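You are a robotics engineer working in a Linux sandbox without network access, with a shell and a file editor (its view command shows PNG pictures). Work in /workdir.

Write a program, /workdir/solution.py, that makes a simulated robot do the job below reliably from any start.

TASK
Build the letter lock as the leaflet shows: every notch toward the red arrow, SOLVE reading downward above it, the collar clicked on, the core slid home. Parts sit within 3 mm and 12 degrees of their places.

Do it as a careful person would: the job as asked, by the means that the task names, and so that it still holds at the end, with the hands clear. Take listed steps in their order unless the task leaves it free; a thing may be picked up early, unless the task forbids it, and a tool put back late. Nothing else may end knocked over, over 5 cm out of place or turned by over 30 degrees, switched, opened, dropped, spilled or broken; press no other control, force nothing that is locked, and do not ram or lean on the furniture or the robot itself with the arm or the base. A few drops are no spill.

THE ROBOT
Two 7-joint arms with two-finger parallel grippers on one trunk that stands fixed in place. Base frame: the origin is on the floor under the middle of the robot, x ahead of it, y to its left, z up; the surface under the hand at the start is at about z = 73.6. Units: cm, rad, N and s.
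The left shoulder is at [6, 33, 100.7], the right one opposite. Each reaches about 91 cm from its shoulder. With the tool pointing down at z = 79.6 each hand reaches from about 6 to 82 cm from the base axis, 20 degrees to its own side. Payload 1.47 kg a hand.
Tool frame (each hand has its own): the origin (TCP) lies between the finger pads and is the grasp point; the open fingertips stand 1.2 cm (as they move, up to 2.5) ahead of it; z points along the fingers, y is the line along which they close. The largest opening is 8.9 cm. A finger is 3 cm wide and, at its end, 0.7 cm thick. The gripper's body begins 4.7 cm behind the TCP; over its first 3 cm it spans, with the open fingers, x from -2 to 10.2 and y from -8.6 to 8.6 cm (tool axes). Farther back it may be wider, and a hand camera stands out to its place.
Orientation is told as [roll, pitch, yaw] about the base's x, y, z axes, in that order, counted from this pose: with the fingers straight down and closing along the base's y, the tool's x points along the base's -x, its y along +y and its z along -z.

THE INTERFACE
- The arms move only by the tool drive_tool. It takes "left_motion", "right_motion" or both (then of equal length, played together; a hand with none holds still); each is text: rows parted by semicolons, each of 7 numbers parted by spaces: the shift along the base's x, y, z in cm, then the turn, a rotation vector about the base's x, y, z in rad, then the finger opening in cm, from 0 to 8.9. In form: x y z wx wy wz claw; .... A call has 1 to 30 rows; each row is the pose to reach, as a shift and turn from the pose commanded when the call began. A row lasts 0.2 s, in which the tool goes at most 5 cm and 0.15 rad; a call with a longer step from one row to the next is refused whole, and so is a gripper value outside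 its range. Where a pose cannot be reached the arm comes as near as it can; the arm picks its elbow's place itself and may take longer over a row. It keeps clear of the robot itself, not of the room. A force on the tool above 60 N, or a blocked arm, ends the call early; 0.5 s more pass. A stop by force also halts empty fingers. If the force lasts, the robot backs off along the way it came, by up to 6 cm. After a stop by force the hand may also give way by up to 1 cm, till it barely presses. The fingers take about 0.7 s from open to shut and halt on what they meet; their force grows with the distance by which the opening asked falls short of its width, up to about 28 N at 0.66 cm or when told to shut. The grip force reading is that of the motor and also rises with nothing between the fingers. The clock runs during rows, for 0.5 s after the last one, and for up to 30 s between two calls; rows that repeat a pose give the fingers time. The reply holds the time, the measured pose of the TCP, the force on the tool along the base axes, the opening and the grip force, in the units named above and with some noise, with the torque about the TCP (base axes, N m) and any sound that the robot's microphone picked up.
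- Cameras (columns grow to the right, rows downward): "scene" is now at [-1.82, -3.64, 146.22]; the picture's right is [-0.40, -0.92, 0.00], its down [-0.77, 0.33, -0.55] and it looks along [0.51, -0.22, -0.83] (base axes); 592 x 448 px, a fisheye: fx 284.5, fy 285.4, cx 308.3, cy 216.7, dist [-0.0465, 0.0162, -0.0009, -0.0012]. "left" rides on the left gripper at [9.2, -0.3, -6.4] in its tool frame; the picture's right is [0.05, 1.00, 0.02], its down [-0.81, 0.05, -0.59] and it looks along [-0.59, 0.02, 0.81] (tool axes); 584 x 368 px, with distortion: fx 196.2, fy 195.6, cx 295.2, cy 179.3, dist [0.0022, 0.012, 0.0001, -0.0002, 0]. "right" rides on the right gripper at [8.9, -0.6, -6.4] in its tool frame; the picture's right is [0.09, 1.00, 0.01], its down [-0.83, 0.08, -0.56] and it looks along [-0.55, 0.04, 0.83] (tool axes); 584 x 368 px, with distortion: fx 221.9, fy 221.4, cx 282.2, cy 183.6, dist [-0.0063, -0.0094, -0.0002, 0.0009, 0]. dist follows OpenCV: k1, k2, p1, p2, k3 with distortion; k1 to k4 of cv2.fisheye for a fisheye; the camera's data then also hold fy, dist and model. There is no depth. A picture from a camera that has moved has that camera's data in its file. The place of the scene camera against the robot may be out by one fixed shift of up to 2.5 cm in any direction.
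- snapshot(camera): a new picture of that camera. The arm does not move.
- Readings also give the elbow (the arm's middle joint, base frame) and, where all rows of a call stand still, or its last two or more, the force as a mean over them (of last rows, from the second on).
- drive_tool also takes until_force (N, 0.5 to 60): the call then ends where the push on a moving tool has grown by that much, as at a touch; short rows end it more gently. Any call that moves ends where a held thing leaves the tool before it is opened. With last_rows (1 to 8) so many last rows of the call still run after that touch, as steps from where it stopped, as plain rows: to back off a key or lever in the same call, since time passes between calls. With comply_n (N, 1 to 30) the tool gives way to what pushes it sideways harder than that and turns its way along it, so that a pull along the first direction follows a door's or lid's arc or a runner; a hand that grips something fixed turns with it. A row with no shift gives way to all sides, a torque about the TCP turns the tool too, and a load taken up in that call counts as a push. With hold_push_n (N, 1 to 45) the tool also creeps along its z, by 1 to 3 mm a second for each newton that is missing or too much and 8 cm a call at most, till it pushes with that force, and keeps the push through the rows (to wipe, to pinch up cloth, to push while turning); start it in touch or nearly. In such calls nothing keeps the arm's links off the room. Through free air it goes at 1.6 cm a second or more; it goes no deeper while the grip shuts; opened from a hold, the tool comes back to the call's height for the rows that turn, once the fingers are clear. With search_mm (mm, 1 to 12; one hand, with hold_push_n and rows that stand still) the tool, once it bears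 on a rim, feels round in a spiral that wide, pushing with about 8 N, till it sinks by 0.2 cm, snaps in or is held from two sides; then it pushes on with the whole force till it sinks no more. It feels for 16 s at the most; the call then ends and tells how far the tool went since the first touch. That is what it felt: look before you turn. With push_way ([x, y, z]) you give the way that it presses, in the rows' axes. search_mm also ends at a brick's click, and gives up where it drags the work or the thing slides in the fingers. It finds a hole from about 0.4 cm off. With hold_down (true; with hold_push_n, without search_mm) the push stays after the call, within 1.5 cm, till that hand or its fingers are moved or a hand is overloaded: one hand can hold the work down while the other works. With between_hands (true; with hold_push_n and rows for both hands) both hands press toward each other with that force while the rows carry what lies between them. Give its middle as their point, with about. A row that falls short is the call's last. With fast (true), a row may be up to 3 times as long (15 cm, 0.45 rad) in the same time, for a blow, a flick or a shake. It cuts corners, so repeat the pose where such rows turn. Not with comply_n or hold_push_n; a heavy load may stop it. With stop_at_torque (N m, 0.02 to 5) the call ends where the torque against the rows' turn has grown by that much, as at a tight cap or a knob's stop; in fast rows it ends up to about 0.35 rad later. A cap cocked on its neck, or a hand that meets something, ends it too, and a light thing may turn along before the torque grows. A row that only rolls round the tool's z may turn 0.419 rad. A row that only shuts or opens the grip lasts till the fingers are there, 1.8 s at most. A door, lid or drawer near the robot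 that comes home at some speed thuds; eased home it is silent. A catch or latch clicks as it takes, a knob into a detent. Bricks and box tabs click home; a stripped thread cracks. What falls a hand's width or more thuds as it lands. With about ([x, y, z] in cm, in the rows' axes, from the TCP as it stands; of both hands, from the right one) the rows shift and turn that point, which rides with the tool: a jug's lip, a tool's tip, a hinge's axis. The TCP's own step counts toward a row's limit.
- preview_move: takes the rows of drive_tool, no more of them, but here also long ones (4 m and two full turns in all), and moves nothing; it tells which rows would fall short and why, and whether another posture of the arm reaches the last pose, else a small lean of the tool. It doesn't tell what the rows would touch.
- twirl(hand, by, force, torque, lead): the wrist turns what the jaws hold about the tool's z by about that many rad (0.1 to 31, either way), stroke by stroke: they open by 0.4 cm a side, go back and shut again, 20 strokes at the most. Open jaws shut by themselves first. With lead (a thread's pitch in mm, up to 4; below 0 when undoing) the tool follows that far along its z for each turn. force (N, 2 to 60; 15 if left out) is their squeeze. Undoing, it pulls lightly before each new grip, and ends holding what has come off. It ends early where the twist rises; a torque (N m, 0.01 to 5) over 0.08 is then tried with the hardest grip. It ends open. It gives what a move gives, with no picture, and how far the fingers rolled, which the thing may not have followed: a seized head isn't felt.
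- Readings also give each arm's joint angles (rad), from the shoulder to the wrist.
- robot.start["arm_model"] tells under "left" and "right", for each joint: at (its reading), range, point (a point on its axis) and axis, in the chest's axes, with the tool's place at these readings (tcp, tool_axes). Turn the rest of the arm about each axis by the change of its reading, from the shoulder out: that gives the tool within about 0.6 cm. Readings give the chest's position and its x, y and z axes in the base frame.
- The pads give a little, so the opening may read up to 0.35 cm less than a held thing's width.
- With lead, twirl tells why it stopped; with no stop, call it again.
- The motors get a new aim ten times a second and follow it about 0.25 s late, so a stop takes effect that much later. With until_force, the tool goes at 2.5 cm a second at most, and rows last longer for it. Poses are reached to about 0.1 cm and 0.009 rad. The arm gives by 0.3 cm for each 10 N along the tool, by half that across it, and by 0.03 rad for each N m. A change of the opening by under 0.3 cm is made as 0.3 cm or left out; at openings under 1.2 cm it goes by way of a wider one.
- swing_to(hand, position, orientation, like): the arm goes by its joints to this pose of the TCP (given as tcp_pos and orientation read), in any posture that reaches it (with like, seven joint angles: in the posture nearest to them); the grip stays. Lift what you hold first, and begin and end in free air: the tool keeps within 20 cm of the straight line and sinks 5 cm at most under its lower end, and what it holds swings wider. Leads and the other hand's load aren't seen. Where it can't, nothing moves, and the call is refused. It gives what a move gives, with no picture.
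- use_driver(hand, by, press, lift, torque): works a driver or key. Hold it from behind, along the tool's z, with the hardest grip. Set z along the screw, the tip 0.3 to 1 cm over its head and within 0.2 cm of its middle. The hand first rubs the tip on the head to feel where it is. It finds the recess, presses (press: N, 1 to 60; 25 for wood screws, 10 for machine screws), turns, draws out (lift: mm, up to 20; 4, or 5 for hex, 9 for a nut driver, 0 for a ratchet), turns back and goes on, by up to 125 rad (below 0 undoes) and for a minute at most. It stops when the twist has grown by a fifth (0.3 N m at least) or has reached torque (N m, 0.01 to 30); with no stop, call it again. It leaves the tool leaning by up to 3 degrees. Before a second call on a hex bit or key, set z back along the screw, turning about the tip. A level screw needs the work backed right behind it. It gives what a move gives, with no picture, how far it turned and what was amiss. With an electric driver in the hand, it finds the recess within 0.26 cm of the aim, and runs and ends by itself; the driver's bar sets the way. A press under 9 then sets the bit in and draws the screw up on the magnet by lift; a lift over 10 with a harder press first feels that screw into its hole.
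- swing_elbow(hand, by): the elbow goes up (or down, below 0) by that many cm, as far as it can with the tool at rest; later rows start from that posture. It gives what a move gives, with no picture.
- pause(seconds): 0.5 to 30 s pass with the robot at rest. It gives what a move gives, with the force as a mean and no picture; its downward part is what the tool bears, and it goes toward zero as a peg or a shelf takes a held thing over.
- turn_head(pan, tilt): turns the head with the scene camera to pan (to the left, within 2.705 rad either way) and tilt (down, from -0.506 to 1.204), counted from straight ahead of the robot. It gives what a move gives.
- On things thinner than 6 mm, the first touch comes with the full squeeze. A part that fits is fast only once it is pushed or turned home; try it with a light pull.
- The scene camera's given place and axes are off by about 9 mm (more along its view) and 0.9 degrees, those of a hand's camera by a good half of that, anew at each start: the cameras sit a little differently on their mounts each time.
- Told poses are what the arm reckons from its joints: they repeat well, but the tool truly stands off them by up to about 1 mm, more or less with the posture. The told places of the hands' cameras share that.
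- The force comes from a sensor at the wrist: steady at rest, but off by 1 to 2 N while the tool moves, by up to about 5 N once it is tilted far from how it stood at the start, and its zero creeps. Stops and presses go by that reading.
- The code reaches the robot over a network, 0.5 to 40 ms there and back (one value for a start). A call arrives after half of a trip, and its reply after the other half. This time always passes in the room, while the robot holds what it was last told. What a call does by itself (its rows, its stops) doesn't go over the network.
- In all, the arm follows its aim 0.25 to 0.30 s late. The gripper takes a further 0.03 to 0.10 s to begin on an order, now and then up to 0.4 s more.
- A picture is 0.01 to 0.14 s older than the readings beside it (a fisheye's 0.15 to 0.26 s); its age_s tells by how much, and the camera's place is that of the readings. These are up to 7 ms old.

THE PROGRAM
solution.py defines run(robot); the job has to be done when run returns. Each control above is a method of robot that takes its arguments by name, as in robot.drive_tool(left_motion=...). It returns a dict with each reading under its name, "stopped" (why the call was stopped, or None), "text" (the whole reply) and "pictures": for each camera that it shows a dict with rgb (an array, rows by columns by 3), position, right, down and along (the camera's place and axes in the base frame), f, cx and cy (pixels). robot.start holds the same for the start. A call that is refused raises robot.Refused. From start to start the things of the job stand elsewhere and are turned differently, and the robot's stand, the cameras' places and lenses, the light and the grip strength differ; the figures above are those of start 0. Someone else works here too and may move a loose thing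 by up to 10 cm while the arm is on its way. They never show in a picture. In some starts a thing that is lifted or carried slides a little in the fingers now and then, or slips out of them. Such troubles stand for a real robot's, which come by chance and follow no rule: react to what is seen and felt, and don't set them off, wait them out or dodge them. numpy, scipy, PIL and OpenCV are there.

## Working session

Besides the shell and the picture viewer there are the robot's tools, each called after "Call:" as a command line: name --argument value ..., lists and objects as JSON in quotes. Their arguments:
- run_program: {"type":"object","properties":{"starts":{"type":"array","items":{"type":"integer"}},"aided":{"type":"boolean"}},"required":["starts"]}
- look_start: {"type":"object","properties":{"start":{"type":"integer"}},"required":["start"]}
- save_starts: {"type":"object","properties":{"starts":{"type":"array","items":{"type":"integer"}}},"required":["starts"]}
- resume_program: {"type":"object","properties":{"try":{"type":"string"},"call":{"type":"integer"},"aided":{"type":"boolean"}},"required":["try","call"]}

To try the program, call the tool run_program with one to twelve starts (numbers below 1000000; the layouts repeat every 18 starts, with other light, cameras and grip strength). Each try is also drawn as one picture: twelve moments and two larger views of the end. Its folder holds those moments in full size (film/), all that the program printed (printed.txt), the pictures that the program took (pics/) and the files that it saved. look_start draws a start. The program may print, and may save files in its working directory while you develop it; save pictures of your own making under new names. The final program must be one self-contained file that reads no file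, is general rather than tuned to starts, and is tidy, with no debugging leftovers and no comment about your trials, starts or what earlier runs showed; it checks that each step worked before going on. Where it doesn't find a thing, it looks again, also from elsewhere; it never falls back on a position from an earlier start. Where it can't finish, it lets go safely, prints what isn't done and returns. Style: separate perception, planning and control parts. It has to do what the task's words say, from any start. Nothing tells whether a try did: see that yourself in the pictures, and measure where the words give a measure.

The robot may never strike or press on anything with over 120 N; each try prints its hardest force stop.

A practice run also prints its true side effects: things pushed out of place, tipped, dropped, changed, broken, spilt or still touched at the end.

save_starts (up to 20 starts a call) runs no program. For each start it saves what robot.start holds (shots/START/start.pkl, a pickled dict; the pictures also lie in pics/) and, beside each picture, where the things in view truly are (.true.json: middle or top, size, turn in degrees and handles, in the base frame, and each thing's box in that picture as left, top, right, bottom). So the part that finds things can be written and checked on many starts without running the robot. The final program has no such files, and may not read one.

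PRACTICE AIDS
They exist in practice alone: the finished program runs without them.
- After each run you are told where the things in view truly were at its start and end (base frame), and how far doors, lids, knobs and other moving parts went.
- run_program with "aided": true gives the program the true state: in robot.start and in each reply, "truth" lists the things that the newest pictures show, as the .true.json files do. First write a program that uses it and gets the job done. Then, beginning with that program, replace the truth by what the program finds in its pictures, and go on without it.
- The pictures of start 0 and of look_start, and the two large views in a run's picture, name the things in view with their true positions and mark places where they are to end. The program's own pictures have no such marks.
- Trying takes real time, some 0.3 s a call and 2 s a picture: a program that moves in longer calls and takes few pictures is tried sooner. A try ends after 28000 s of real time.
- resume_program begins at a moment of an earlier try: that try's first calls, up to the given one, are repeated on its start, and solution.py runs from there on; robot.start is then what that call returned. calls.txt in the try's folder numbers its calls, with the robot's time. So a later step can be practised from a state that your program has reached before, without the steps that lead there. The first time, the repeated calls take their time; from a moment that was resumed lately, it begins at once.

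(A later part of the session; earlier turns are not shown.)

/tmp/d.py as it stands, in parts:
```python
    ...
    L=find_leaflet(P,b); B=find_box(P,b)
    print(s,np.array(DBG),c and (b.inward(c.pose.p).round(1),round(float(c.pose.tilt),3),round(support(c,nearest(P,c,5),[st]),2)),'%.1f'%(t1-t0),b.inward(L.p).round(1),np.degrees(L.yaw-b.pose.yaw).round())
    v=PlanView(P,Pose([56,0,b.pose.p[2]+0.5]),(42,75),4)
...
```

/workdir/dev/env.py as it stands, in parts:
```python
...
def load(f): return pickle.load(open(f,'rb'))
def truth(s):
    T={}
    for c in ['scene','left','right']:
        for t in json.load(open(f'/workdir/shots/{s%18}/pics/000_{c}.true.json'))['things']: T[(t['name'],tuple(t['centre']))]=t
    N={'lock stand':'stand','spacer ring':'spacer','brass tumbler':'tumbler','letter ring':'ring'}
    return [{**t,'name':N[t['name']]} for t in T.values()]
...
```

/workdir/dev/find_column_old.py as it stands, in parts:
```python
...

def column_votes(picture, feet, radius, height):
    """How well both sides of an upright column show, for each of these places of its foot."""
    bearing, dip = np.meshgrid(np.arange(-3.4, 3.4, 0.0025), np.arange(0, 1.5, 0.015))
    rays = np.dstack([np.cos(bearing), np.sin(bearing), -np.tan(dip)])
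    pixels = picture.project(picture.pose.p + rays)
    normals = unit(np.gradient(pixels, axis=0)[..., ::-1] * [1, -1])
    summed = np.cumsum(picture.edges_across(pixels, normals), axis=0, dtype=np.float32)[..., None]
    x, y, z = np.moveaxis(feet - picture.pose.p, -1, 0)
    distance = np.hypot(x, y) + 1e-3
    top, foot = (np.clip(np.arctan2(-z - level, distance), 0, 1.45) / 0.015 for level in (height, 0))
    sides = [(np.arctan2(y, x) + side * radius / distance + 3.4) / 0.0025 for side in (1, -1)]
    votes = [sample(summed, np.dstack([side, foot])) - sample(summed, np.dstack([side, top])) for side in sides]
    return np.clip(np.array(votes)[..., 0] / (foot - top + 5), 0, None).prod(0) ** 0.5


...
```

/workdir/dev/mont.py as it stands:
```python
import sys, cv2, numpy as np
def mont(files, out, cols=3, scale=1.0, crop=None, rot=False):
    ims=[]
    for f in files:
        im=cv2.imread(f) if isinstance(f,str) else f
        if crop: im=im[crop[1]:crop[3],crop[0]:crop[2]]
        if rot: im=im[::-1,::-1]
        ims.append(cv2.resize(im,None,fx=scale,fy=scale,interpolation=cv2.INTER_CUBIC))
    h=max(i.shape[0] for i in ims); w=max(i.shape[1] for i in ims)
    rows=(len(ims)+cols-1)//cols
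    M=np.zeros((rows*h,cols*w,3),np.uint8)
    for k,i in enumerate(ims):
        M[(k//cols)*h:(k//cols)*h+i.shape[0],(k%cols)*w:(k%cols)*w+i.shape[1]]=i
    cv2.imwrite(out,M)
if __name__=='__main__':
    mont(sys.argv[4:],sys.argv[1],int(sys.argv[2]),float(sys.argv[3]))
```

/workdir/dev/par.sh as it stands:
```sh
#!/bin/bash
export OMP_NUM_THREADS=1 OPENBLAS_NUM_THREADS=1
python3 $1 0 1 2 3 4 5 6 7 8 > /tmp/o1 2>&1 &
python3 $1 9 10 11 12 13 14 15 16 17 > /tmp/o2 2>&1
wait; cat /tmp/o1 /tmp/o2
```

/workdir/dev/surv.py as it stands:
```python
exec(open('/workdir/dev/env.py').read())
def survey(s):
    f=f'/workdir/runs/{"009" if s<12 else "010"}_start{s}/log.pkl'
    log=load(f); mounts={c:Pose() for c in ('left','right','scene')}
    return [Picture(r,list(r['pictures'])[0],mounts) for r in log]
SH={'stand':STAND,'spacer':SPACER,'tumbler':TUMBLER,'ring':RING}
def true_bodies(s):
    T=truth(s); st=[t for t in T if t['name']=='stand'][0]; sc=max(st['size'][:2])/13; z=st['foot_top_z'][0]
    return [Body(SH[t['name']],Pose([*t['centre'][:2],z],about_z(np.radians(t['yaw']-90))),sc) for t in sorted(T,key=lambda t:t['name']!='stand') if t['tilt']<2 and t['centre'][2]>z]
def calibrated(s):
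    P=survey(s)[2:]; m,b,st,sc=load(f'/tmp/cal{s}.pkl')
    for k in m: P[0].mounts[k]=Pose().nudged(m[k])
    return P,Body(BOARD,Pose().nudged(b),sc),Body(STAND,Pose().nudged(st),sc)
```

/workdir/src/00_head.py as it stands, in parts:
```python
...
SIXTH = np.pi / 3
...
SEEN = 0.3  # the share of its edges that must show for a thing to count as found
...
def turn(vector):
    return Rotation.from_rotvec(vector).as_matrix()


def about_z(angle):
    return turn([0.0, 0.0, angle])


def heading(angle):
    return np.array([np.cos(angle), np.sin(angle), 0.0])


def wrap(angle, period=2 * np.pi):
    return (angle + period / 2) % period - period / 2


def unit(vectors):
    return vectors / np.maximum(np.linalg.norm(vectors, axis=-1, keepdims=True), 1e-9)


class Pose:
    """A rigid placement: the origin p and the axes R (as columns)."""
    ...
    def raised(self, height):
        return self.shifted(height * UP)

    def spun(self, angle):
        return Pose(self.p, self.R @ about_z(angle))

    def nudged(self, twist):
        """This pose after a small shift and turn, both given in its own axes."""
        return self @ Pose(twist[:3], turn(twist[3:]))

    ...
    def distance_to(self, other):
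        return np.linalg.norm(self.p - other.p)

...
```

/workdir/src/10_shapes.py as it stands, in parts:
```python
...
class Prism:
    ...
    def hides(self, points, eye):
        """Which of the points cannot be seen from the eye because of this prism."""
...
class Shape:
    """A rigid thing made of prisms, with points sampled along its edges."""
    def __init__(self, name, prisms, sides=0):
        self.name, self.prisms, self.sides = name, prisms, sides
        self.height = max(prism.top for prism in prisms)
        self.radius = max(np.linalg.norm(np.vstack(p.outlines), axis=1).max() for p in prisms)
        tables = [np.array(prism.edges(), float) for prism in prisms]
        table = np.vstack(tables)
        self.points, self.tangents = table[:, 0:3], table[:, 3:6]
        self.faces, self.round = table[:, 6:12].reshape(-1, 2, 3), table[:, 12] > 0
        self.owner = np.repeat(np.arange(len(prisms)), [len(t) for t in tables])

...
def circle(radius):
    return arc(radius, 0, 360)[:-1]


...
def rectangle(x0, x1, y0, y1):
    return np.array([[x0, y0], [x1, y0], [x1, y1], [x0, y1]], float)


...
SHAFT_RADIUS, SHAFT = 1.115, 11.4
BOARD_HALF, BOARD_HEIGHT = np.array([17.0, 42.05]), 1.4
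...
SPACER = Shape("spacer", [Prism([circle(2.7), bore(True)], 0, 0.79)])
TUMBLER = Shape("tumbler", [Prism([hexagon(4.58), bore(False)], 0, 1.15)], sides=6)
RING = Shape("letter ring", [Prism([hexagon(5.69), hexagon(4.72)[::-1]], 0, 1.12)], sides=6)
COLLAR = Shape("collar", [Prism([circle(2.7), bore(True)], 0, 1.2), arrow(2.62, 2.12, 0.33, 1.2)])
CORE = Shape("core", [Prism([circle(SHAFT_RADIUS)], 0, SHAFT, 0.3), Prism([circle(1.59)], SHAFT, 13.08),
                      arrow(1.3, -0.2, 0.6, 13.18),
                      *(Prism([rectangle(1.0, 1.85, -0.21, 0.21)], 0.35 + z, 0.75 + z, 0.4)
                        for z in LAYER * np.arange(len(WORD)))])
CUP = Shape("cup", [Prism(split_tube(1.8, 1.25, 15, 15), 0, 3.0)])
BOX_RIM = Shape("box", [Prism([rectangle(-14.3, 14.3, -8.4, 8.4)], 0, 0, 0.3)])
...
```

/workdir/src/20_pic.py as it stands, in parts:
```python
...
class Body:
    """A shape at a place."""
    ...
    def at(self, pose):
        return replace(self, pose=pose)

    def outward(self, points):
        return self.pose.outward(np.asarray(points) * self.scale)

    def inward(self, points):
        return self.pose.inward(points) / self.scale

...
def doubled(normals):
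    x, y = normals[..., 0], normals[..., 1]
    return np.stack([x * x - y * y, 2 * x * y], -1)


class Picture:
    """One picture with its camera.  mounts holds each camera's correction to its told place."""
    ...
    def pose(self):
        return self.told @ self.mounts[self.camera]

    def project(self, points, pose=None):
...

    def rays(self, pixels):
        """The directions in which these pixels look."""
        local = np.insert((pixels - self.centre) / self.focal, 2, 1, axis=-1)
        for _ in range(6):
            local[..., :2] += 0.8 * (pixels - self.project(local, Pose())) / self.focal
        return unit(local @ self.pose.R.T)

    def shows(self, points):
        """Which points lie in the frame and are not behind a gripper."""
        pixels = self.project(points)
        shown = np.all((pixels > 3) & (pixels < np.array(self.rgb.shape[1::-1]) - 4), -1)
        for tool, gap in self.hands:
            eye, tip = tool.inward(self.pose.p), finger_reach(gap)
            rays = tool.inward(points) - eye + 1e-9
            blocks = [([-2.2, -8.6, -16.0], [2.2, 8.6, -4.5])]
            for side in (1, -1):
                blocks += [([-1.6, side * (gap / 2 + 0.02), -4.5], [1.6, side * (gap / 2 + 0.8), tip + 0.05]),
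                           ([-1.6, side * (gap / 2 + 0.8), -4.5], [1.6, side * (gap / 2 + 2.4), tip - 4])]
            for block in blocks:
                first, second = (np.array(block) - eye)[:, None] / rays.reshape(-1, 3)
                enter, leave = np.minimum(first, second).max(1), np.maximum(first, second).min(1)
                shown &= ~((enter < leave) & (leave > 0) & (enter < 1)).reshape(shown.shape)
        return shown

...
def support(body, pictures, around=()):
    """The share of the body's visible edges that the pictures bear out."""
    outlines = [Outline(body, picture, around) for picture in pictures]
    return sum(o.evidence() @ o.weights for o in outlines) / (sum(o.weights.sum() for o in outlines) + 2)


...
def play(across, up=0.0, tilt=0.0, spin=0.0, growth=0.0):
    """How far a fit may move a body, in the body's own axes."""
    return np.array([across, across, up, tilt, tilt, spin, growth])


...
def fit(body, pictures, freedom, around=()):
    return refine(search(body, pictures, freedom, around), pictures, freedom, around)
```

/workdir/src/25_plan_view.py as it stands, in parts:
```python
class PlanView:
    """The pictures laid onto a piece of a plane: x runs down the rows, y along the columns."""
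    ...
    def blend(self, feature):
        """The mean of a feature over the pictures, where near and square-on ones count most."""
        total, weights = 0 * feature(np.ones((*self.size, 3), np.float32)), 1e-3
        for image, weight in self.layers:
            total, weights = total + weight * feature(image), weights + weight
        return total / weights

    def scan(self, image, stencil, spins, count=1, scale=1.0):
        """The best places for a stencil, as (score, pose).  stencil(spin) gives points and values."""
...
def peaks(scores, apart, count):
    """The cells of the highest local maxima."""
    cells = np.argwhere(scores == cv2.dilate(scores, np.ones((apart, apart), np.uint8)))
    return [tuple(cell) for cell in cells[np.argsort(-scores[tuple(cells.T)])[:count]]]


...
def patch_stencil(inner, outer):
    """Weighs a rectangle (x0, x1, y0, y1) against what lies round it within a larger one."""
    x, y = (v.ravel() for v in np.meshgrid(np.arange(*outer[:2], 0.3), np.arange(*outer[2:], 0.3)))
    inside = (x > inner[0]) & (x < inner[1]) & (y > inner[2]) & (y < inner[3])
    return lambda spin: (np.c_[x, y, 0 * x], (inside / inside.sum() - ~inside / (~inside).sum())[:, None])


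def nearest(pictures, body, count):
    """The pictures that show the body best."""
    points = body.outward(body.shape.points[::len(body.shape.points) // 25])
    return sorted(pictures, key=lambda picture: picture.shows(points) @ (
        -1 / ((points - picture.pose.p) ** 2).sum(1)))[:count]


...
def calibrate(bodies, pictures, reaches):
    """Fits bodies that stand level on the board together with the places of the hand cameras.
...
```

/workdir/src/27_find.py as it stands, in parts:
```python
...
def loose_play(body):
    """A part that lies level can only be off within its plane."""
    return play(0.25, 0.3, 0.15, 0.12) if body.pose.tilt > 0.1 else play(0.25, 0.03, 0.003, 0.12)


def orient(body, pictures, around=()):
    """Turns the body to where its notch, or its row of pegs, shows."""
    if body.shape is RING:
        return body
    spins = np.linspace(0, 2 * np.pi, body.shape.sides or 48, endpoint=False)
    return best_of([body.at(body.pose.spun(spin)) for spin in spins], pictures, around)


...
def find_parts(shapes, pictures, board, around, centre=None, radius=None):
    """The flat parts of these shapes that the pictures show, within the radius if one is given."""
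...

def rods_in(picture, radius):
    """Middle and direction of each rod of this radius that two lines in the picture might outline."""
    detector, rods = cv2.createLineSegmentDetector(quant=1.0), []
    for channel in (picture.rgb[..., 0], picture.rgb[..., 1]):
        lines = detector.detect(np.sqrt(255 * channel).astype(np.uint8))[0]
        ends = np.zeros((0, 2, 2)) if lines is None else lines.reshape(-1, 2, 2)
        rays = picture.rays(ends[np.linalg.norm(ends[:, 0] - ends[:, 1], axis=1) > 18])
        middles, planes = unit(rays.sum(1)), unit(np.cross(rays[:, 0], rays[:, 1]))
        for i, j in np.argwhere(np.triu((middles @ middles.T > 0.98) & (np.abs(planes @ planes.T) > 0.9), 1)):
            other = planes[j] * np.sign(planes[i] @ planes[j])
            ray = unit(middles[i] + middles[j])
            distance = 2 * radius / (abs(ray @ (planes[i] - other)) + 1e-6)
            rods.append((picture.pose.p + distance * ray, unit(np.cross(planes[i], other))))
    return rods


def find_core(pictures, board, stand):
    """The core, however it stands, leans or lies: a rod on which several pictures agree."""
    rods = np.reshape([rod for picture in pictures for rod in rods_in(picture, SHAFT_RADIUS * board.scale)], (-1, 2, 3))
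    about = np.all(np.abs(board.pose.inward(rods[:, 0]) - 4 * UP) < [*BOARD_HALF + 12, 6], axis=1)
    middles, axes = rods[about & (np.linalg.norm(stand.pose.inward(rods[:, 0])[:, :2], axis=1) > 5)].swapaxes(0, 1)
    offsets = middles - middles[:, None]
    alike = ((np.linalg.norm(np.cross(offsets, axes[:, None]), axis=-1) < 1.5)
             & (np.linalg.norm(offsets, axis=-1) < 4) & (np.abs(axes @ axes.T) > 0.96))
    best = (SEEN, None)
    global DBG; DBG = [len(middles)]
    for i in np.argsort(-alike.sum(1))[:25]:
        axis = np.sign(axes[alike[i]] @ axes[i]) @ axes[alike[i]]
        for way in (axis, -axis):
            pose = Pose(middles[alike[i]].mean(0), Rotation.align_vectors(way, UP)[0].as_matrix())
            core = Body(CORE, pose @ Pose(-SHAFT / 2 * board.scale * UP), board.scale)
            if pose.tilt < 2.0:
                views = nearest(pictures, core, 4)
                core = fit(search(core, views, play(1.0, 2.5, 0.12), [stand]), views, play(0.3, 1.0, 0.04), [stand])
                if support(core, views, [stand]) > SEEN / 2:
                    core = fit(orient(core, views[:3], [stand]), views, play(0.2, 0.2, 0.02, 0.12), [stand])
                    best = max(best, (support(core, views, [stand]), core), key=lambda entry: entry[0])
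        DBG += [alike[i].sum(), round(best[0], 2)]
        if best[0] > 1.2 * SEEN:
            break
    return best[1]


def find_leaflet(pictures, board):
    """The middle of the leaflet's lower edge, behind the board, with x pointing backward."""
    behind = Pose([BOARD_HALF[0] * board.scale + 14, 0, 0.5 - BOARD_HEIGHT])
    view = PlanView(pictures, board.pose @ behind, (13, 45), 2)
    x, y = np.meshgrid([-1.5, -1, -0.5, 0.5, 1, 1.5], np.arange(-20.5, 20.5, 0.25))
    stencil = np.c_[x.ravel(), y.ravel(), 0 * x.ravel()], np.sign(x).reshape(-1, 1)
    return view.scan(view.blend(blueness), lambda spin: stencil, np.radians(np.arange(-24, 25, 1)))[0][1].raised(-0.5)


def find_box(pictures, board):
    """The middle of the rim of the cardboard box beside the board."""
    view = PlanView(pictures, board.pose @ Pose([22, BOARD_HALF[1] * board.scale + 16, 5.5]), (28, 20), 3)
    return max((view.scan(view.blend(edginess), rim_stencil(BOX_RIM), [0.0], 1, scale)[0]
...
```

```bash
cd /workdir && python3 - <<'EOF'
f='/workdir/src/27_find.py'; s=open(f).read()
a=s.index('def rods_in'); b=s.index('def find_core')
s=s[:a]+'''def rods_in(picture, radius):
    """Middle and direction of each red-brown rod of this radius that two lines seem to outline."""
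    detector, rods = cv2.createLineSegmentDetector(quant=1.0), []
    for channel in (picture.rgb[..., 0], picture.rgb[..., 1]):
        lines = detector.detect(np.sqrt(255 * channel).astype(np.uint8))[0]
        ends = np.zeros((0, 2, 2)) if lines is None else lines.reshape(-1, 2, 2)
        rays = picture.rays(ends[np.linalg.norm(ends[:, 0] - ends[:, 1], axis=1) > 18])
        middles, planes = unit(rays.sum(1)), unit(np.cross(rays[:, 0], rays[:, 1]))
        for i, j in np.argwhere(np.triu((middles @ middles.T > 0.98) & (np.abs(planes @ planes.T) > 0.9), 1)):
            other, ray = planes[j] * np.sign(planes[i] @ planes[j]), unit(middles[i] + middles[j])
            distance = 2 * radius / (abs(ray @ (planes[i] - other)) + 1e-6)
            rods.append((picture.pose.p + distance * ray, unit(np.cross(planes[i], other)), other))
    rods = np.reshape(rods, (-1, 3, 3))
    spots = [[(1, along, across) for along in np.arange(-3, 3.1, 0.5)] for across in (-1.5, -0.7, 0, 0.7, 1.5)]
    colours = picture.colours(np.einsum("ijk,nkx->nijx", spots, rods)) + 5
    redness = np.median(np.log(colours[..., 0] / colours[..., 1]), axis=2)
    return rods[redness[:, 1:4].min(1) > np.maximum(redness[:, ::4].max(1), 0.25) + 0.04, :2]


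'''+s[b:]
s=s.replace("np.reshape([rod for picture in pictures for rod in rods_in(picture, SHAFT_RADIUS * board.scale)], (-1, 2, 3))","np.vstack([rods_in(picture, SHAFT_RADIUS * board.scale) for picture in pictures])")
s=s.replace("[:25]:","[:12]:")
open(f,'w').write(s)
EOF
sed -i 's/np.array(DBG),/np.array(DBG[:7]),len(DBG)\/\/2,/' /tmp/d.py
dev/par.sh /tmp/d.py | cut -c1-190; python3 dev/mont.py /tmp/b.png 3 0.7 /tmp/m{0..17}.png
```

```text
0 [59.   7.   0.3  7.   0.3  7.   0.3] 7 (array([13.5, -6.4, -0.1]), 0.003, np.float64(0.49)) 3.2 [24.   9.6 -1.5] 4.0
1 [106.   15.    0.3  14.    0.3  14.    0.3] 12 None 3.8 [24.  -6.  -1.5] 2.0
2 [84.   6.   0.3  6.   0.3  6.   0.3] 12 None 6.2 [24.1  5.  -1.5] 3.0
3 [58.   8.   0.3  8.   0.3  7.   0.3] 12 None 3.7 [23.1  0.8 -1.5] 1.0
4 [54.   8.   0.3  7.   0.3  7.   0.3] 12 (array([16.4,  4.6,  0.1]), 0.003, np.float64(0.55)) 4.0 [23.6  1.8 -1.5] -3.0
5 [125.     7.     0.35   7.     0.35   7.     0.35] 5 (array([-19.1,   2.4,  -1.6]), 1.613, np.float64(0.42)) 5.5 [23.4 -9.4 -1.4] 4.0
6 [40.  15.   0.3 15.   0.3 15.   0.3] 6 (array([-15.8, -12.5,   0.1]), 0.013, np.float64(0.46)) 3.8 [24.4  2.3 -1.4] 0.0
7 [127.   12.    0.3   9.    0.3   9.    0.3] 12 None 2.3 [24.2  1.3 -1.5] -10.0
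8 [21.   3.   0.3  3.   0.3  2.   0.3] 12 None 3.0 [24.3 -8.9 -1.4] 4.0
9 [70.   8.   0.3  8.   0.3  8.   0.3] 12 None 2.6 [ 21.8 -11.4  -1.4] -7.0
10 [20.    8.    0.58] 1 (array([14.6, 21.6,  0.2]), 0.004, np.float64(0.58)) 1.6 [24.3  5.7 -1.5] 6.0
11 [7.  3.  0.3 3.  0.3 3.  0.3] 4 (array([14.3, -0.5,  0.2]), 0.001, np.float64(0.43)) 2.3 [25.2  2.9 -1.5] -8.0
12 [38.    5.    0.3   4.    0.41] 2 (array([-17. ,  25. ,   2.5]), 1.793, np.float64(0.38)) 2.0 [24.4 -4.3 -1.4] -7.0
13 [171.   14.    0.3  14.    0.3  13.    0.3] 12 None 3.1 [22.8  5.8 -1.4] -8.0
14 [37.    3.    0.49] 1 (array([11.6, -5. ,  0. ]), 0.004, np.float64(0.49)) 1.6 [22.8 -2.8 -1.4] 2.0
15 [27.   3.   0.3  3.   0.3  3.   0.3] 7 (array([17.6, 16.4, -0.6]), 0.991, np.float64(0.44)) 2.8 [26.3 -7.1 -1.5] 2.0
16 [68.    6.    0.38] 1 (array([-17.4,  -2.5,   1.3]), 1.629, np.float64(0.31)) 1.6 [22.5 -0.8 -1.5] 0.0
17 [88.  10.   0.3  8.   0.3  8.   0.3] 11 (array([-5.3, -9.9,  0. ]), 0.006, np.float64(0.45)) 4.3 [20.3  6.8 -1.4] 3.0
```

```bash
cd /workdir && python3 - <<'EOF'
f='/workdir/src/27_find.py'; s=open(f).read()
old=open('/workdir/dev/find_column_old.py').read()
col=old[old.index('def column_votes'):old.index('def find_core')]
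a=s.index('def rods_in'); b=s.index('def find_leaflet')
s=s[:a]+col+'''def standing_hints(pictures, board):
    """Poses in which the core might stand upright, on the board or beside it."""
    half = BOARD_HALF * board.scale
    x, y = np.meshgrid(*(np.arange(-h - 14, h + 14, 0.125) for h in half))
    beside = (np.abs(x) > half[0]) | (np.abs(y) > half[1])
    feet = board.pose.outward(np.dstack([x, y, -BOARD_HEIGHT * board.scale * beside]))
    votes = sum(column_votes(picture, feet, SHAFT_RADIUS * board.scale, SHAFT * board.scale) for picture in pictures)
    return [Pose(feet[cell]) for cell in peaks(votes, 16, 6)]


def profile_stencil(spin):
    """Weighs the outline of the core seen from the side against lines that run on past its ends."""
    lines = [((-5.7, y), (5.7, y), 1) for y in (-1.15, 1.15)] + [((5.7, y), (7.4, y), 2) for y in (-1.62, 1.62)]
    lines += [((x, y), (x + 4, y), -1) for x in (-10.2, 6.2) for y in (-1.15, 1.15)]
    lines += [((-5.8, -1), (-5.8, 1), 1), ((7.5, -1.4), (7.5, 1.4), 1)]
    points, values = [], []
    for first, last, weight in lines:
        x, y = np.subtract(last, first)
        for point in np.linspace(first, last, round(8 * np.hypot(x, y))):
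            points.append([*point, 0])
            values.append(weight * doubled(heading(spin + np.arctan2(x, -y))[1::-1]))
    return np.array(points), np.array(values)


def toppled_hints(pictures, board, leaflet):
    """Poses in which the core might lie, or lean from the board's edge against the leaflet."""
    planes = [(board.pose.raised(height), BOARD_HALF + 14) for height in (0.0, 1.3, 2.6)]
    edge = Pose(board.outward([BOARD_HALF[0] + 0.6, 0, -0.6]), board.pose.R)
    planes += [(edge @ Pose(R=turn([0, -slope, 0])) @ Pose([6, board.pose.inward(leaflet.p)[1], 0]), (14, 26))
               for slope in (0.4, 0.6, 0.8, 1.0)]
    found = []
    for plane, half in planes:
        view = PlanView(pictures, plane, half, 4)
        found += view.scan(view.blend(edginess), profile_stencil, np.radians(np.arange(0, 360, 4)), 5, board.scale)
    lying = Pose([-SHAFT / 2 * board.scale, 0, 0], turn([0, np.pi / 2, 0]))
    global DBG; DBG += [round(e[0]) for e in sorted(found, key=lambda entry: -entry[0])[:5]]
    return [pose @ lying for _, pose in sorted(found, key=lambda entry: -entry[0])[:4]]


def find_core(hints, freedom, pictures, stand):
    """The core at whichever of these rough poses the pictures bear out."""
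    for pose in hints:
        core = Body(CORE, pose, stand.scale)
        views = nearest(pictures, core, 4)
        core = fit(core, views, freedom, [stand])
        if core.pose.distance_to(stand.pose) > 5 and support(core, views, [stand]) > SEEN / 2:
            core = fit(orient(core, views[:3], [stand]), views, loose_play(core), [stand])
            global DBG; DBG += [round(support(core, views, [stand]), 2)]
            if support(core, views, [stand]) > SEEN:
                return core
    return None


'''+s[b:]
open(f,'w').write(s)
f='/workdir/src/20_pic.py'; s=open(f).read()
s=s[:s.index('    def rays(')]+s[s.index('    def shows('):]
open(f,'w').write(s)
EOF
cat > /tmp/d.py <<'EOF'
exec(open('/workdir/dev/surv.py').read())
for s in map(int,sys.argv[1:]):
    P,b,st=calibrated(s); DBG=[]
    L=find_leaflet(P,b); B=find_box(P,b)
    c=find_core(standing_hints(P,b),play(.15),P,st); t0=time.time(); DBG+=[-1]
    c2=find_core(toppled_hints(P,b,L),play(.8,.5,.1),P,st); t1=time.time(); print(s,c is not None,c2 is not None,np.array(DBG),'%.1f'%(t1-t0)); c=c or c2
    F=find_parts([SPACER,TUMBLER,RING,COLLAR],P,b,[st]+[c]*(c is not None))
    v=PlanView(P,Pose([56,0,b.pose.p[2]-1.3]),(42,75),4)
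    im=v.blend(lambda i:i)[:,:,::-1].clip(0,255).astype(np.uint8).copy()
    def px(p): return np.rint((v.plane.inward(p)[...,:2]+v.half)*4).astype(np.int32)[...,::-1].copy()
    cv2.polylines(im,[px(L.outward([[0,-21,0],[0,21,0]])),px(B.outward(np.c_[rectangle(-14.3,14.3,-8.4,8.4),np.zeros(4)]))],True,(255,0,0),1)
    if c: cv2.polylines(im,[px(c.outward(np.insert(np.vstack([circle(1.6),[[4,0]]]),2,0,axis=1)))],True,(0,0,255),1)
    im=im[::-1,::-1].copy(); cv2.putText(im,str(s),(5,25),0,0.9,(255,255,255),2)
    cv2.imwrite(f'/tmp/m{s}.png',im[:200])
    pickle.dump(([(x.shape.name,x.pose.twist) for x in F+[c] if x],L.twist,B.twist),open(f'/tmp/found{s}.pkl','wb'))
EOF
dev/par.sh /tmp/d.py | cut -c1-190; python3 dev/mont.py /tmp/b.png 3 0.85 /tmp/m{0..17}.png
```

```text
0 True True [  0.49  -1.   108.   105.   103.   100.    99.     0.19   0.32] 7.1
1 True True [  0.44  -1.   118.   109.   107.   106.   106.     0.3    0.21   0.33] 7.7
2 True True [  0.49  -1.   116.   112.   110.   108.   105.     0.3 ] 6.8
3 True True [  0.43  -1.   118.   111.   108.   107.   105.     0.32] 6.9
4 True True [  0.59  -1.   115.   114.   112.   112.   112.     0.25   0.28   0.31] 7.8
5 True False [  0.5   -1.   107.   105.   103.   103.   102.     0.22   0.27   0.26   0.18] 8.1
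6 True False [  0.46  -1.   100.   100.    99.    98.    97.     0.19   0.22   0.21   0.2 ] 8.0
7 True True [  0.5   -1.   126.   114.   113.   108.   103.     0.28   0.33] 7.0
8 True False [  0.46  -1.   110.   109.    96.    95.    93.     0.19   0.19   0.19] 7.5
9 True True [  0.49  -1.   117.   117.   116.   116.   114.     0.24   0.32] 7.1
10 True True [  0.57  -1.   113.   112.   108.   106.   102.     0.3    0.24   0.53] 7.8
11 True True [  0.47  -1.   124.   114.   111.   107.   106.     0.41] 6.8
12 True False [  0.38  -1.   117.   107.   104.   103.   103.     0.23] 7.1
13 True True [  0.56  -1.   114.   114.   113.   108.   106.     0.31] 7.1
14 True True [  0.49  -1.   109.   108.    97.    97.    95.     0.35] 6.8
15 False True [  0.18   0.15  -1.   122.   122.   114.   114.   111.     0.32] 6.8
16 True True [  0.56  -1.   115.   111.   110.   107.   104.     0.22   0.25   0.31] 7.3
17 True True [  0.44  -1.   117.   114.   113.   110.   106.     0.23   0.26   0.32] 7.5
```

```bash
cd /workdir && python3 - <<'EOF'
f='/workdir/src/27_find.py'; s=open(f).read()
a=s.index('def profile_stencil'); b=s.index('def toppled_hints')
s=s[:a]+'''def ruddiness(image):
    """How much redder narrow things are than what lies round them."""
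    red = cv2.blur(np.maximum(np.log((image[..., 0] + 5) / (image[..., 1] + 5)), 0.2), (3, 3))
    narrow = cv2.morphologyEx(red, cv2.MORPH_TOPHAT, cv2.getStructuringElement(cv2.MORPH_ELLIPSE, (15, 15)))
    return np.minimum(narrow, 0.25)[..., None]


'''+s[b:]
s=s.replace('''        view = PlanView(pictures, plane, half, 4)
        found += view.scan(view.blend(edginess), profile_stencil, np.radians(np.arange(0, 360, 4)), 5, board.scale)
    lying = Pose([-SHAFT / 2 * board.scale''','''        view = PlanView(pictures, plane, half, 3)
        found += view.scan(view.blend(ruddiness), stencil, np.radians(np.arange(0, 180, 5)), 3)
    lying = Pose([-CORE.height / 2 * board.scale''').replace('''    found = []
    for plane, half in planes:''','''    stencil, found = patch_stencil((-6.3, 6.3, -1, 1), (-9, 9, -3, 3)), []
    for plane, half in planes:''').replace("[pose @ lying for _, pose in sorted(found, key=lambda entry: -entry[0])[:4]]","[pose.spun(spin) @ lying for score, pose in sorted(found, key=lambda entry: -entry[0])[:4] for spin in (0, np.pi)]").replace("round(e[0]) for","round(e[0],2) for")
open(f,'w').write(s)
EOF
sed -i 's/c2 is not None,/c2 and (b.inward(c2.pose.p).round(),round(float(c2.pose.tilt),2)),/' /tmp/d.py
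dev/par.sh /tmp/d.py | cut -c1-190; python3 dev/mont.py /tmp/b.png 3 0.85 /tmp/m{0..17}.png
```

```text
0 True None [ 0.49 -1.    0.09  0.09  0.09  0.09  0.08  0.21  0.16  0.17  0.2   0.29  0.21  0.26] 3.8
1 True None [ 0.44 -1.    0.1   0.1   0.09  0.09  0.09  0.26  0.17  0.19  0.18] 2.8
2 True None [ 0.49 -1.    0.08  0.07  0.07  0.07  0.06  0.27  0.29  0.21  0.25  0.27] 3.2
3 True None [ 0.43 -1.    0.09  0.09  0.09  0.09  0.09  0.17  0.17  0.17  0.18] 2.8
4 True None [ 0.59 -1.    0.08  0.08  0.08  0.07  0.07  0.15  0.27  0.23  0.28] 2.9
5 True (array([-17.,  30.,   0.]), 1.6) [ 0.5  -1.    0.14  0.13  0.13  0.12  0.12  0.31] 1.3
6 True None [ 0.46 -1.    0.09  0.09  0.09  0.09  0.09  0.25  0.27  0.26  0.3   0.22  0.25  0.24  0.22] 4.0
7 True None [ 0.5  -1.    0.14  0.14  0.13  0.12  0.12  0.21  0.21  0.19  0.21  0.23  0.21  0.19  0.23] 3.8
8 True None [ 0.46 -1.    0.11  0.09  0.09  0.09  0.09  0.18  0.27  0.29] 2.2
9 True (array([ 19., -32.,  -1.]), 1.46) [ 0.49 -1.    0.08  0.08  0.07  0.07  0.07  0.35] 1.3
10 True None [ 0.57 -1.    0.09  0.09  0.09  0.09  0.09  0.23  0.29  0.23] 2.6
11 True (array([ 24., -10.,   0.]), 1.62) [ 0.47 -1.    0.07  0.07  0.07  0.07  0.07  0.17  0.15  0.22  0.18  0.21  0.18  0.25  0.3 ] 4.3
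12 True None [ 0.38 -1.    0.08  0.07  0.07  0.07  0.07  0.23] 1.8
13 True (array([ 18., -16.,   0.]), 1.53) [ 0.56 -1.    0.1   0.09  0.09  0.09  0.09  0.18  0.19  0.17  0.18  0.25  0.2   0.32] 3.9
14 True None [ 0.49 -1.    0.08  0.08  0.08  0.08  0.08  0.13  0.16  0.16  0.23  0.23  0.15] 3.4
15 False (array([17., 16., -0.]), 1.0) [ 0.18  0.15 -1.    0.16  0.14  0.12  0.1   0.1   0.41] 1.4
16 True None [ 0.56 -1.    0.09  0.09  0.09  0.09  0.09  0.16  0.27  0.24  0.26  0.28  0.25  0.22] 3.6
17 True (array([18.,  4., -1.]), 1.59) [ 0.44 -1.    0.1   0.1   0.1   0.1   0.09  0.33] 1.3
```

```bash
cd /workdir && python3 - <<'EOF'
f='/workdir/src/27_find.py'; s=open(f).read()
s=s.replace('''            global DBG; DBG += [round(support(core, views, [stand]), 2)]
            if support(core, views, [stand]) > SEEN:
''','''            global DBG; DBG += [round(min(support(body, views, [stand]) for body in (core, replace(core, shape=CORE_HEAD))), 2)]
            if all(support(body, views, [stand]) > SEEN for body in (core, replace(core, shape=CORE_HEAD))):
''')
open(f,'w').write(s)
f='/workdir/src/10_shapes.py'; s=open(f).read()
s=s.replace('CUP = Shape','CORE_HEAD = Shape("core head", CORE.prisms[1:3])\nCUP = Shape')
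open(f,'w').write(s)
EOF
dev/par.sh /tmp/d.py | cut -c1-120; sed -i '/DBG/d' src/27_find.py
```

```text
0 True None [ 0.49 -1.    0.09  0.09  0.09  0.09  0.08  0.06  0.04  0.07  0.04  0.08  0.05  0.06] 3.8
1 True None [ 0.42 -1.    0.1   0.1   0.09  0.09  0.09  0.14  0.15  0.09  0.18] 2.8
2 True None [ 0.49 -1.    0.08  0.07  0.07  0.07  0.06  0.27  0.28  0.05  0.25  0.27] 3.1
3 True None [ 0.43 -1.    0.09  0.09  0.09  0.09  0.09  0.08  0.13 -0.03 -0.03] 2.8
4 True None [ 0.55 -1.    0.08  0.08  0.08  0.07  0.07 -0.17  0.12  0.05  0.14] 2.6
5 True None [ 0.49 -1.    0.14  0.13  0.13  0.12  0.12 -0.17 -0.04  0.02 -0.03 -0.15  0.03] 3.7
6 True None [ 0.46 -1.    0.09  0.09  0.09  0.09  0.09  0.13  0.12  0.14  0.1   0.16  0.16 -0.06  0.06] 4.3
7 True None [ 0.47 -1.    0.14  0.14  0.13  0.12  0.12  0.06 -0.03  0.06 -0.01  0.06  0.01  0.05 -0.  ] 4.2
8 True None [ 0.46 -1.    0.11  0.09  0.09  0.09  0.09  0.04  0.1   0.13] 2.6
9 True None [ 0.49 -1.    0.08  0.08  0.07  0.07  0.07 -0.03 -0.05 -0.02 -0.01  0.02] 3.1
10 True None [ 0.56 -1.    0.09  0.09  0.09  0.09  0.09 -0.03  0.2   0.11] 2.5
11 True None [ 0.47 -1.    0.07  0.07  0.07  0.07  0.07  0.06  0.06  0.15  0.12 -0.07 -0.03  0.1   0.14] 4.0
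12 True None [ 0.36 -1.    0.08  0.07  0.07  0.07  0.07  0.1 ] 1.8
13 True None [ 0.56 -1.    0.1   0.09  0.09  0.09  0.09  0.1   0.15  0.14  0.11 -0.01  0.06  0.02 -0.04] 3.9
14 True None [ 0.49 -1.    0.08  0.08  0.08  0.08  0.08  0.11  0.02  0.03  0.12  0.13  0.09] 3.6
15 False (array([17., 16., -0.]), 1.0) [ 0.04  0.03 -1.    0.16  0.14  0.12  0.1   0.1   0.41] 1.4
16 True None [ 0.54 -1.    0.09  0.09  0.09  0.09  0.09  0.12  0.22  0.13  0.25  0.19  0.16  0.22] 3.9
17 True None [ 0.44 -1.    0.1   0.1   0.1   0.1   0.09 -0.1  -0.09 -0.14 -0.09 -0.13 -0.09  0.07 -0.03] 4.2
```

View /tmp/b.png

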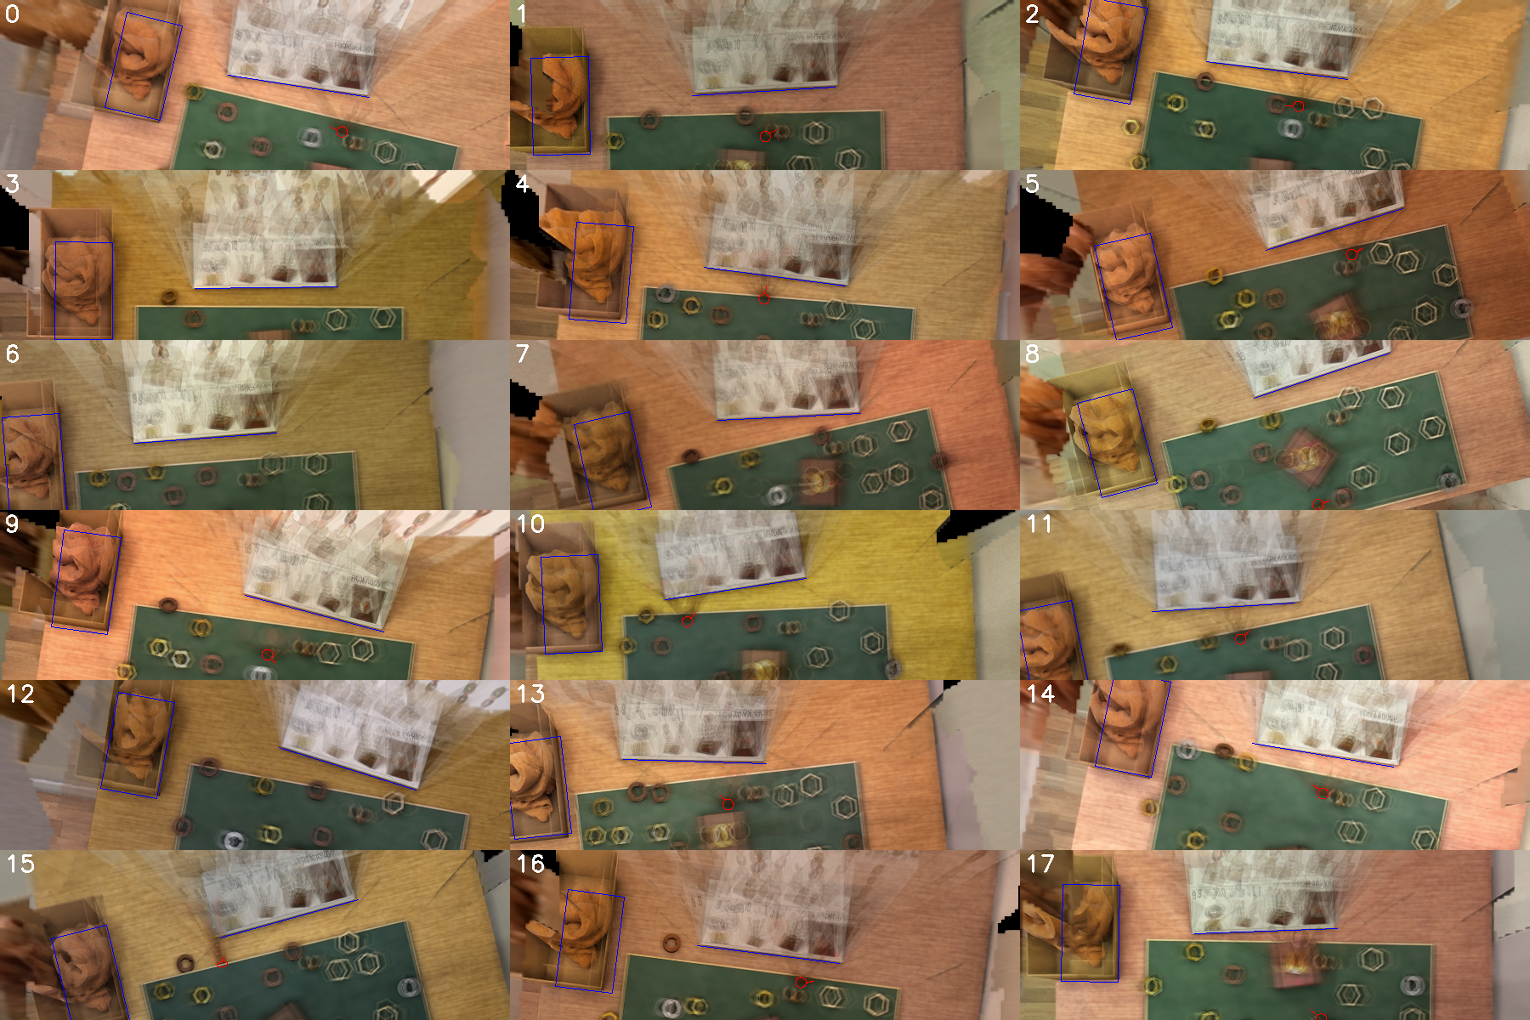

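```bash
cd /workdir
mkdir -p dev/cache && cp /tmp/cal*.pkl /tmp/found*.pkl dev/cache/ && sed -i "s#/tmp/cal#/workdir/dev/cache/cal#" dev/surv.py
cat > src/28_letters.py <<'EOF'
GLYPHS = {"A": [[(-1, -1), (0, 1), (1, -1)], [(-0.7, -0.45), (0.7, -0.45)]],
          "E": [[(0.8, 1), (-0.65, 1), (-0.65, -1), (0.8, -1)], [(-0.65, 0), (0.6, 0)]],
          "L": [[(-0.6, 1), (-0.6, -1), (0.8, -1)]],
          "O": [[(0, 1), (-0.8, 0.75), (-0.8, -0.75), (0, -1), (0.8, -0.75), (0.8, 0.75), (0, 1)]],
          "S": [[(0.75, 0.7), (0, 1), (-0.75, 0.75), (-0.7, 0.3), (0.7, -0.3), (0.75, -0.75), (0, -1), (-0.75, -0.7)]],
          "V": [[(-1, 1), (0, -1), (1, 1)]]}  # in their order round a ring, counterclockwise from its x


def glyph(letter):
    """The letter's ink on a patch of 0.9 by 0.9 cm."""
    ink = np.zeros((90, 90), np.float32)
    strokes = [np.rint(np.multiply(line, [17, -33]) + 44.5).astype(np.int32) for line in GLYPHS[letter]]
    return cv2.resize(cv2.polylines(ink, strokes, False, 1, 11), (30, 30), interpolation=cv2.INTER_AREA)


def letter_scores(ring, picture, around=()):
    """For each face of the ring, how well it looks like each letter; nearer faces count more."""
    across, up = np.meshgrid(np.linspace(-0.435, 0.435, 30), np.linspace(0.435, -0.435, 30))
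    patch = np.dstack([np.full_like(up, RING.width / 2), across, up + RING.height / 2])
    scores = np.zeros((6, 6))
    for face in range(6):
        points = ring.outward(patch @ about_z(face * SIXTH).T)
        corners = points[::29, ::29].reshape(-1, 3)
        pixels = picture.project(corners)
        area = np.linalg.det(pixels[1:3] - pixels[0])
        if area < 12 or not picture.shows(corners).all() or any(b.hides(corners, picture.pose.p).any() for b in around):
            continue
        blur = 22 * np.linalg.norm(pixels[1:3] - pixels[0], axis=1) / area
        ink = -picture.colours(points).mean(-1)
        for i, letter in enumerate(GLYPHS):
            model = cv2.GaussianBlur(glyph(letter), (0, 0), blur[1], sigmaY=blur[0], borderType=cv2.BORDER_CONSTANT)
            seen, model = (v - v.mean(1, keepdims=True) for v in (ink, model))
            scores[face, i] = area / 100 * cv2.matchTemplate(seen, model[1:-1, 2:-2], cv2.TM_CCOEFF_NORMED).max()
    return scores


def read_ring(ring, pictures, around=()):
    """The ring with its x turned to the first letter, and how clear that reading is."""
    scores = sum(letter_scores(ring, picture, around) for picture in pictures)
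    totals = np.array([np.trace(np.roll(scores, -face, axis=0)) for face in range(6)])
    return ring.at(ring.pose.spun(totals.argmax() * SIXTH)), np.diff(np.sort(totals))[-1]


EOF
python3 - <<'EOF'
f='/workdir/src/10_shapes.py'; s=open(f).read()
s=s.replace("        tables = [","        self.width = 2 * max(prism.high[0] if sides else prism.high[1] for prism in prisms)\n        tables = [")
open(f,'w').write(s)
EOF
cat >> dev/surv.py <<'EOF'
ALL={x.name:x for x in (SPACER,TUMBLER,RING,COLLAR,CORE)}
def found(s,sc):
    F,L,B=load(f'/workdir/dev/cache/found{s}.pkl')
    return [Body(ALL[n],Pose().nudged(t),sc) for n,t in F],Pose().nudged(L),Pose().nudged(B)
EOF
cat > /tmp/e.py <<'EOF'
exec(open('/workdir/dev/surv.py').read())
for s in map(int,sys.argv[1:]):
    P,b,st=calibrated(s); F,L,B=found(s,b.scale); T=truth(s); out=[]
    for x in F:
        if x.shape is RING:
            r,m=read_ring(x,P,[st]+[o for o in F if o is not x]); t=min(T,key=lambda t:np.linalg.norm(t['centre']-x.pose.p))
            out.append('%4d(%.2f)'%(np.degrees(wrap(r.pose.yaw-np.radians(t['yaw']-90))),m))
    print(s,*out)
EOF
dev/par.sh /tmp/e.py
cat > /tmp/c.py <<'EOF'
exec(open('/workdir/dev/surv.py').read())
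B,C=load('/workdir/dev/meas.pkl'); log=load('/workdir/runs/008_start0/log.pkl'); M={'right':Pose()}
P=[Picture(r,'right',M) for r in log]
for p,(a,R) in zip(P,C): p.told=Pose(a,R)
across, up = np.meshgrid(np.linspace(-0.6, 0.6, 121), np.linspace(0.6, -0.6, 121)); patch = np.dstack([np.full_like(up, RING.width / 2), across, up + RING.height / 2])
acc=np.zeros((6,121,121)); W=np.zeros(6)
for n,a,R in B:
    if n!='ring': continue
    r=Body(RING,Pose(a,R),.968)
    for p in P:
        if np.linalg.norm(p.pose.p-a)<22:
            q,m=read_ring(r,[p]); print('%d:%.2f'%(np.degrees(wrap(q.pose.yaw-r.pose.yaw)),m),end=' ')
            for f in range(6):
                pts=r.outward(patch@about_z(f*SIXTH).T); c=pts[::120,::120].reshape(-1,3); px=p.project(c); area=np.linalg.det(px[1:3]-px[0])
                if area>100 and p.shows(c).all(): g=p.colours(pts).mean(-1); acc[f]+=area**2*g/np.percentile(g,80); W[f]+=area**2
top=np.hstack(acc/W[:,None,None])*220
bot=np.hstack([np.pad(cv2.resize(glyph(l),(91,91)),15) for l in GLYPHS])
cv2.imwrite('/tmp/a.png',cv2.resize(np.vstack([top,220-220*bot]).clip(0,255),None,fx=1.5,fy=1.5))
EOF
python3 /tmp/c.py
```

```text
0   60(0.01)  179(0.00)  179(0.00)    0(0.00)    0(0.02)
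1    0(0.02)  120(0.01)  179(0.01)    0(0.06)    0(0.06)
2 -179(0.00)    0(0.01)    0(0.04)    0(0.01)    0(0.03)
3    0(0.03)    0(0.01)    0(0.01)    0(0.04)    0(0.01)
4    0(0.04)    0(0.06) -120(0.00)   59(0.00)    0(0.02)
5  -60(0.00)    0(0.00)   59(0.00)  -59(0.00)    0(0.00)
6  120(0.00)    0(0.03)    0(0.18)    0(0.01)  179(0.00)
7 -179(0.00)  120(0.03) -120(0.01)    0(0.04)  119(0.01)
8    0(0.00)   59(0.00)    0(0.00) -120(0.00)    0(0.02)
9    0(0.02)    0(0.04)   59(0.02)  120(0.00)    0(0.05)
10  179(0.00)    0(0.03)    0(0.00)  179(0.01)    0(0.02)
11  179(0.00)   60(0.00)    0(0.02)    0(0.00) -179(0.04)
12  -60(0.01)    0(0.00)  -59(0.02)    0(0.02)    0(0.02)
13  -59(0.01)    0(0.00)  -59(0.02)    0(0.04)    0(0.12)
14 -119(0.03)  179(0.02)    0(0.00) -179(0.00)    0(0.00)
15 -119(0.00)   59(0.00)  179(0.01)    0(0.00)    0(0.02)
16  120(0.00)    0(0.00)  120(0.00) -179(0.00)    0(0.01)
17    0(0.00)    0(0.00)  -60(0.00)   60(0.00)  -59(0.00)
0:0.00 0:0.00 -180:0.07 0:0.10 0:0.30 0:0.06 -180:0.42 0:0.51 0:0.68 0:0.50 0:0.00 0:0.00 0:0.00 0:0.04 0:0.08 0:0.43 0:0.00 -180:0.21 0:0.03 0:1.05 0:0.00 0:0.00 0:0.00 0:0.00 0:0.19 0:0.17 0:0.04 0:0.00 0:1.01 0:0.17 0:0.05 0:0.00 0:0.00 0:0.03 0:0.11 0:0.16 0:0.12 0:0.00 119:0.18 0:0.40 [ WARN:0@0.522] global loadsave.cpp:1063 imwrite_ Unsupported depth image for selected encoder is fallbacked to CV_8U.
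```

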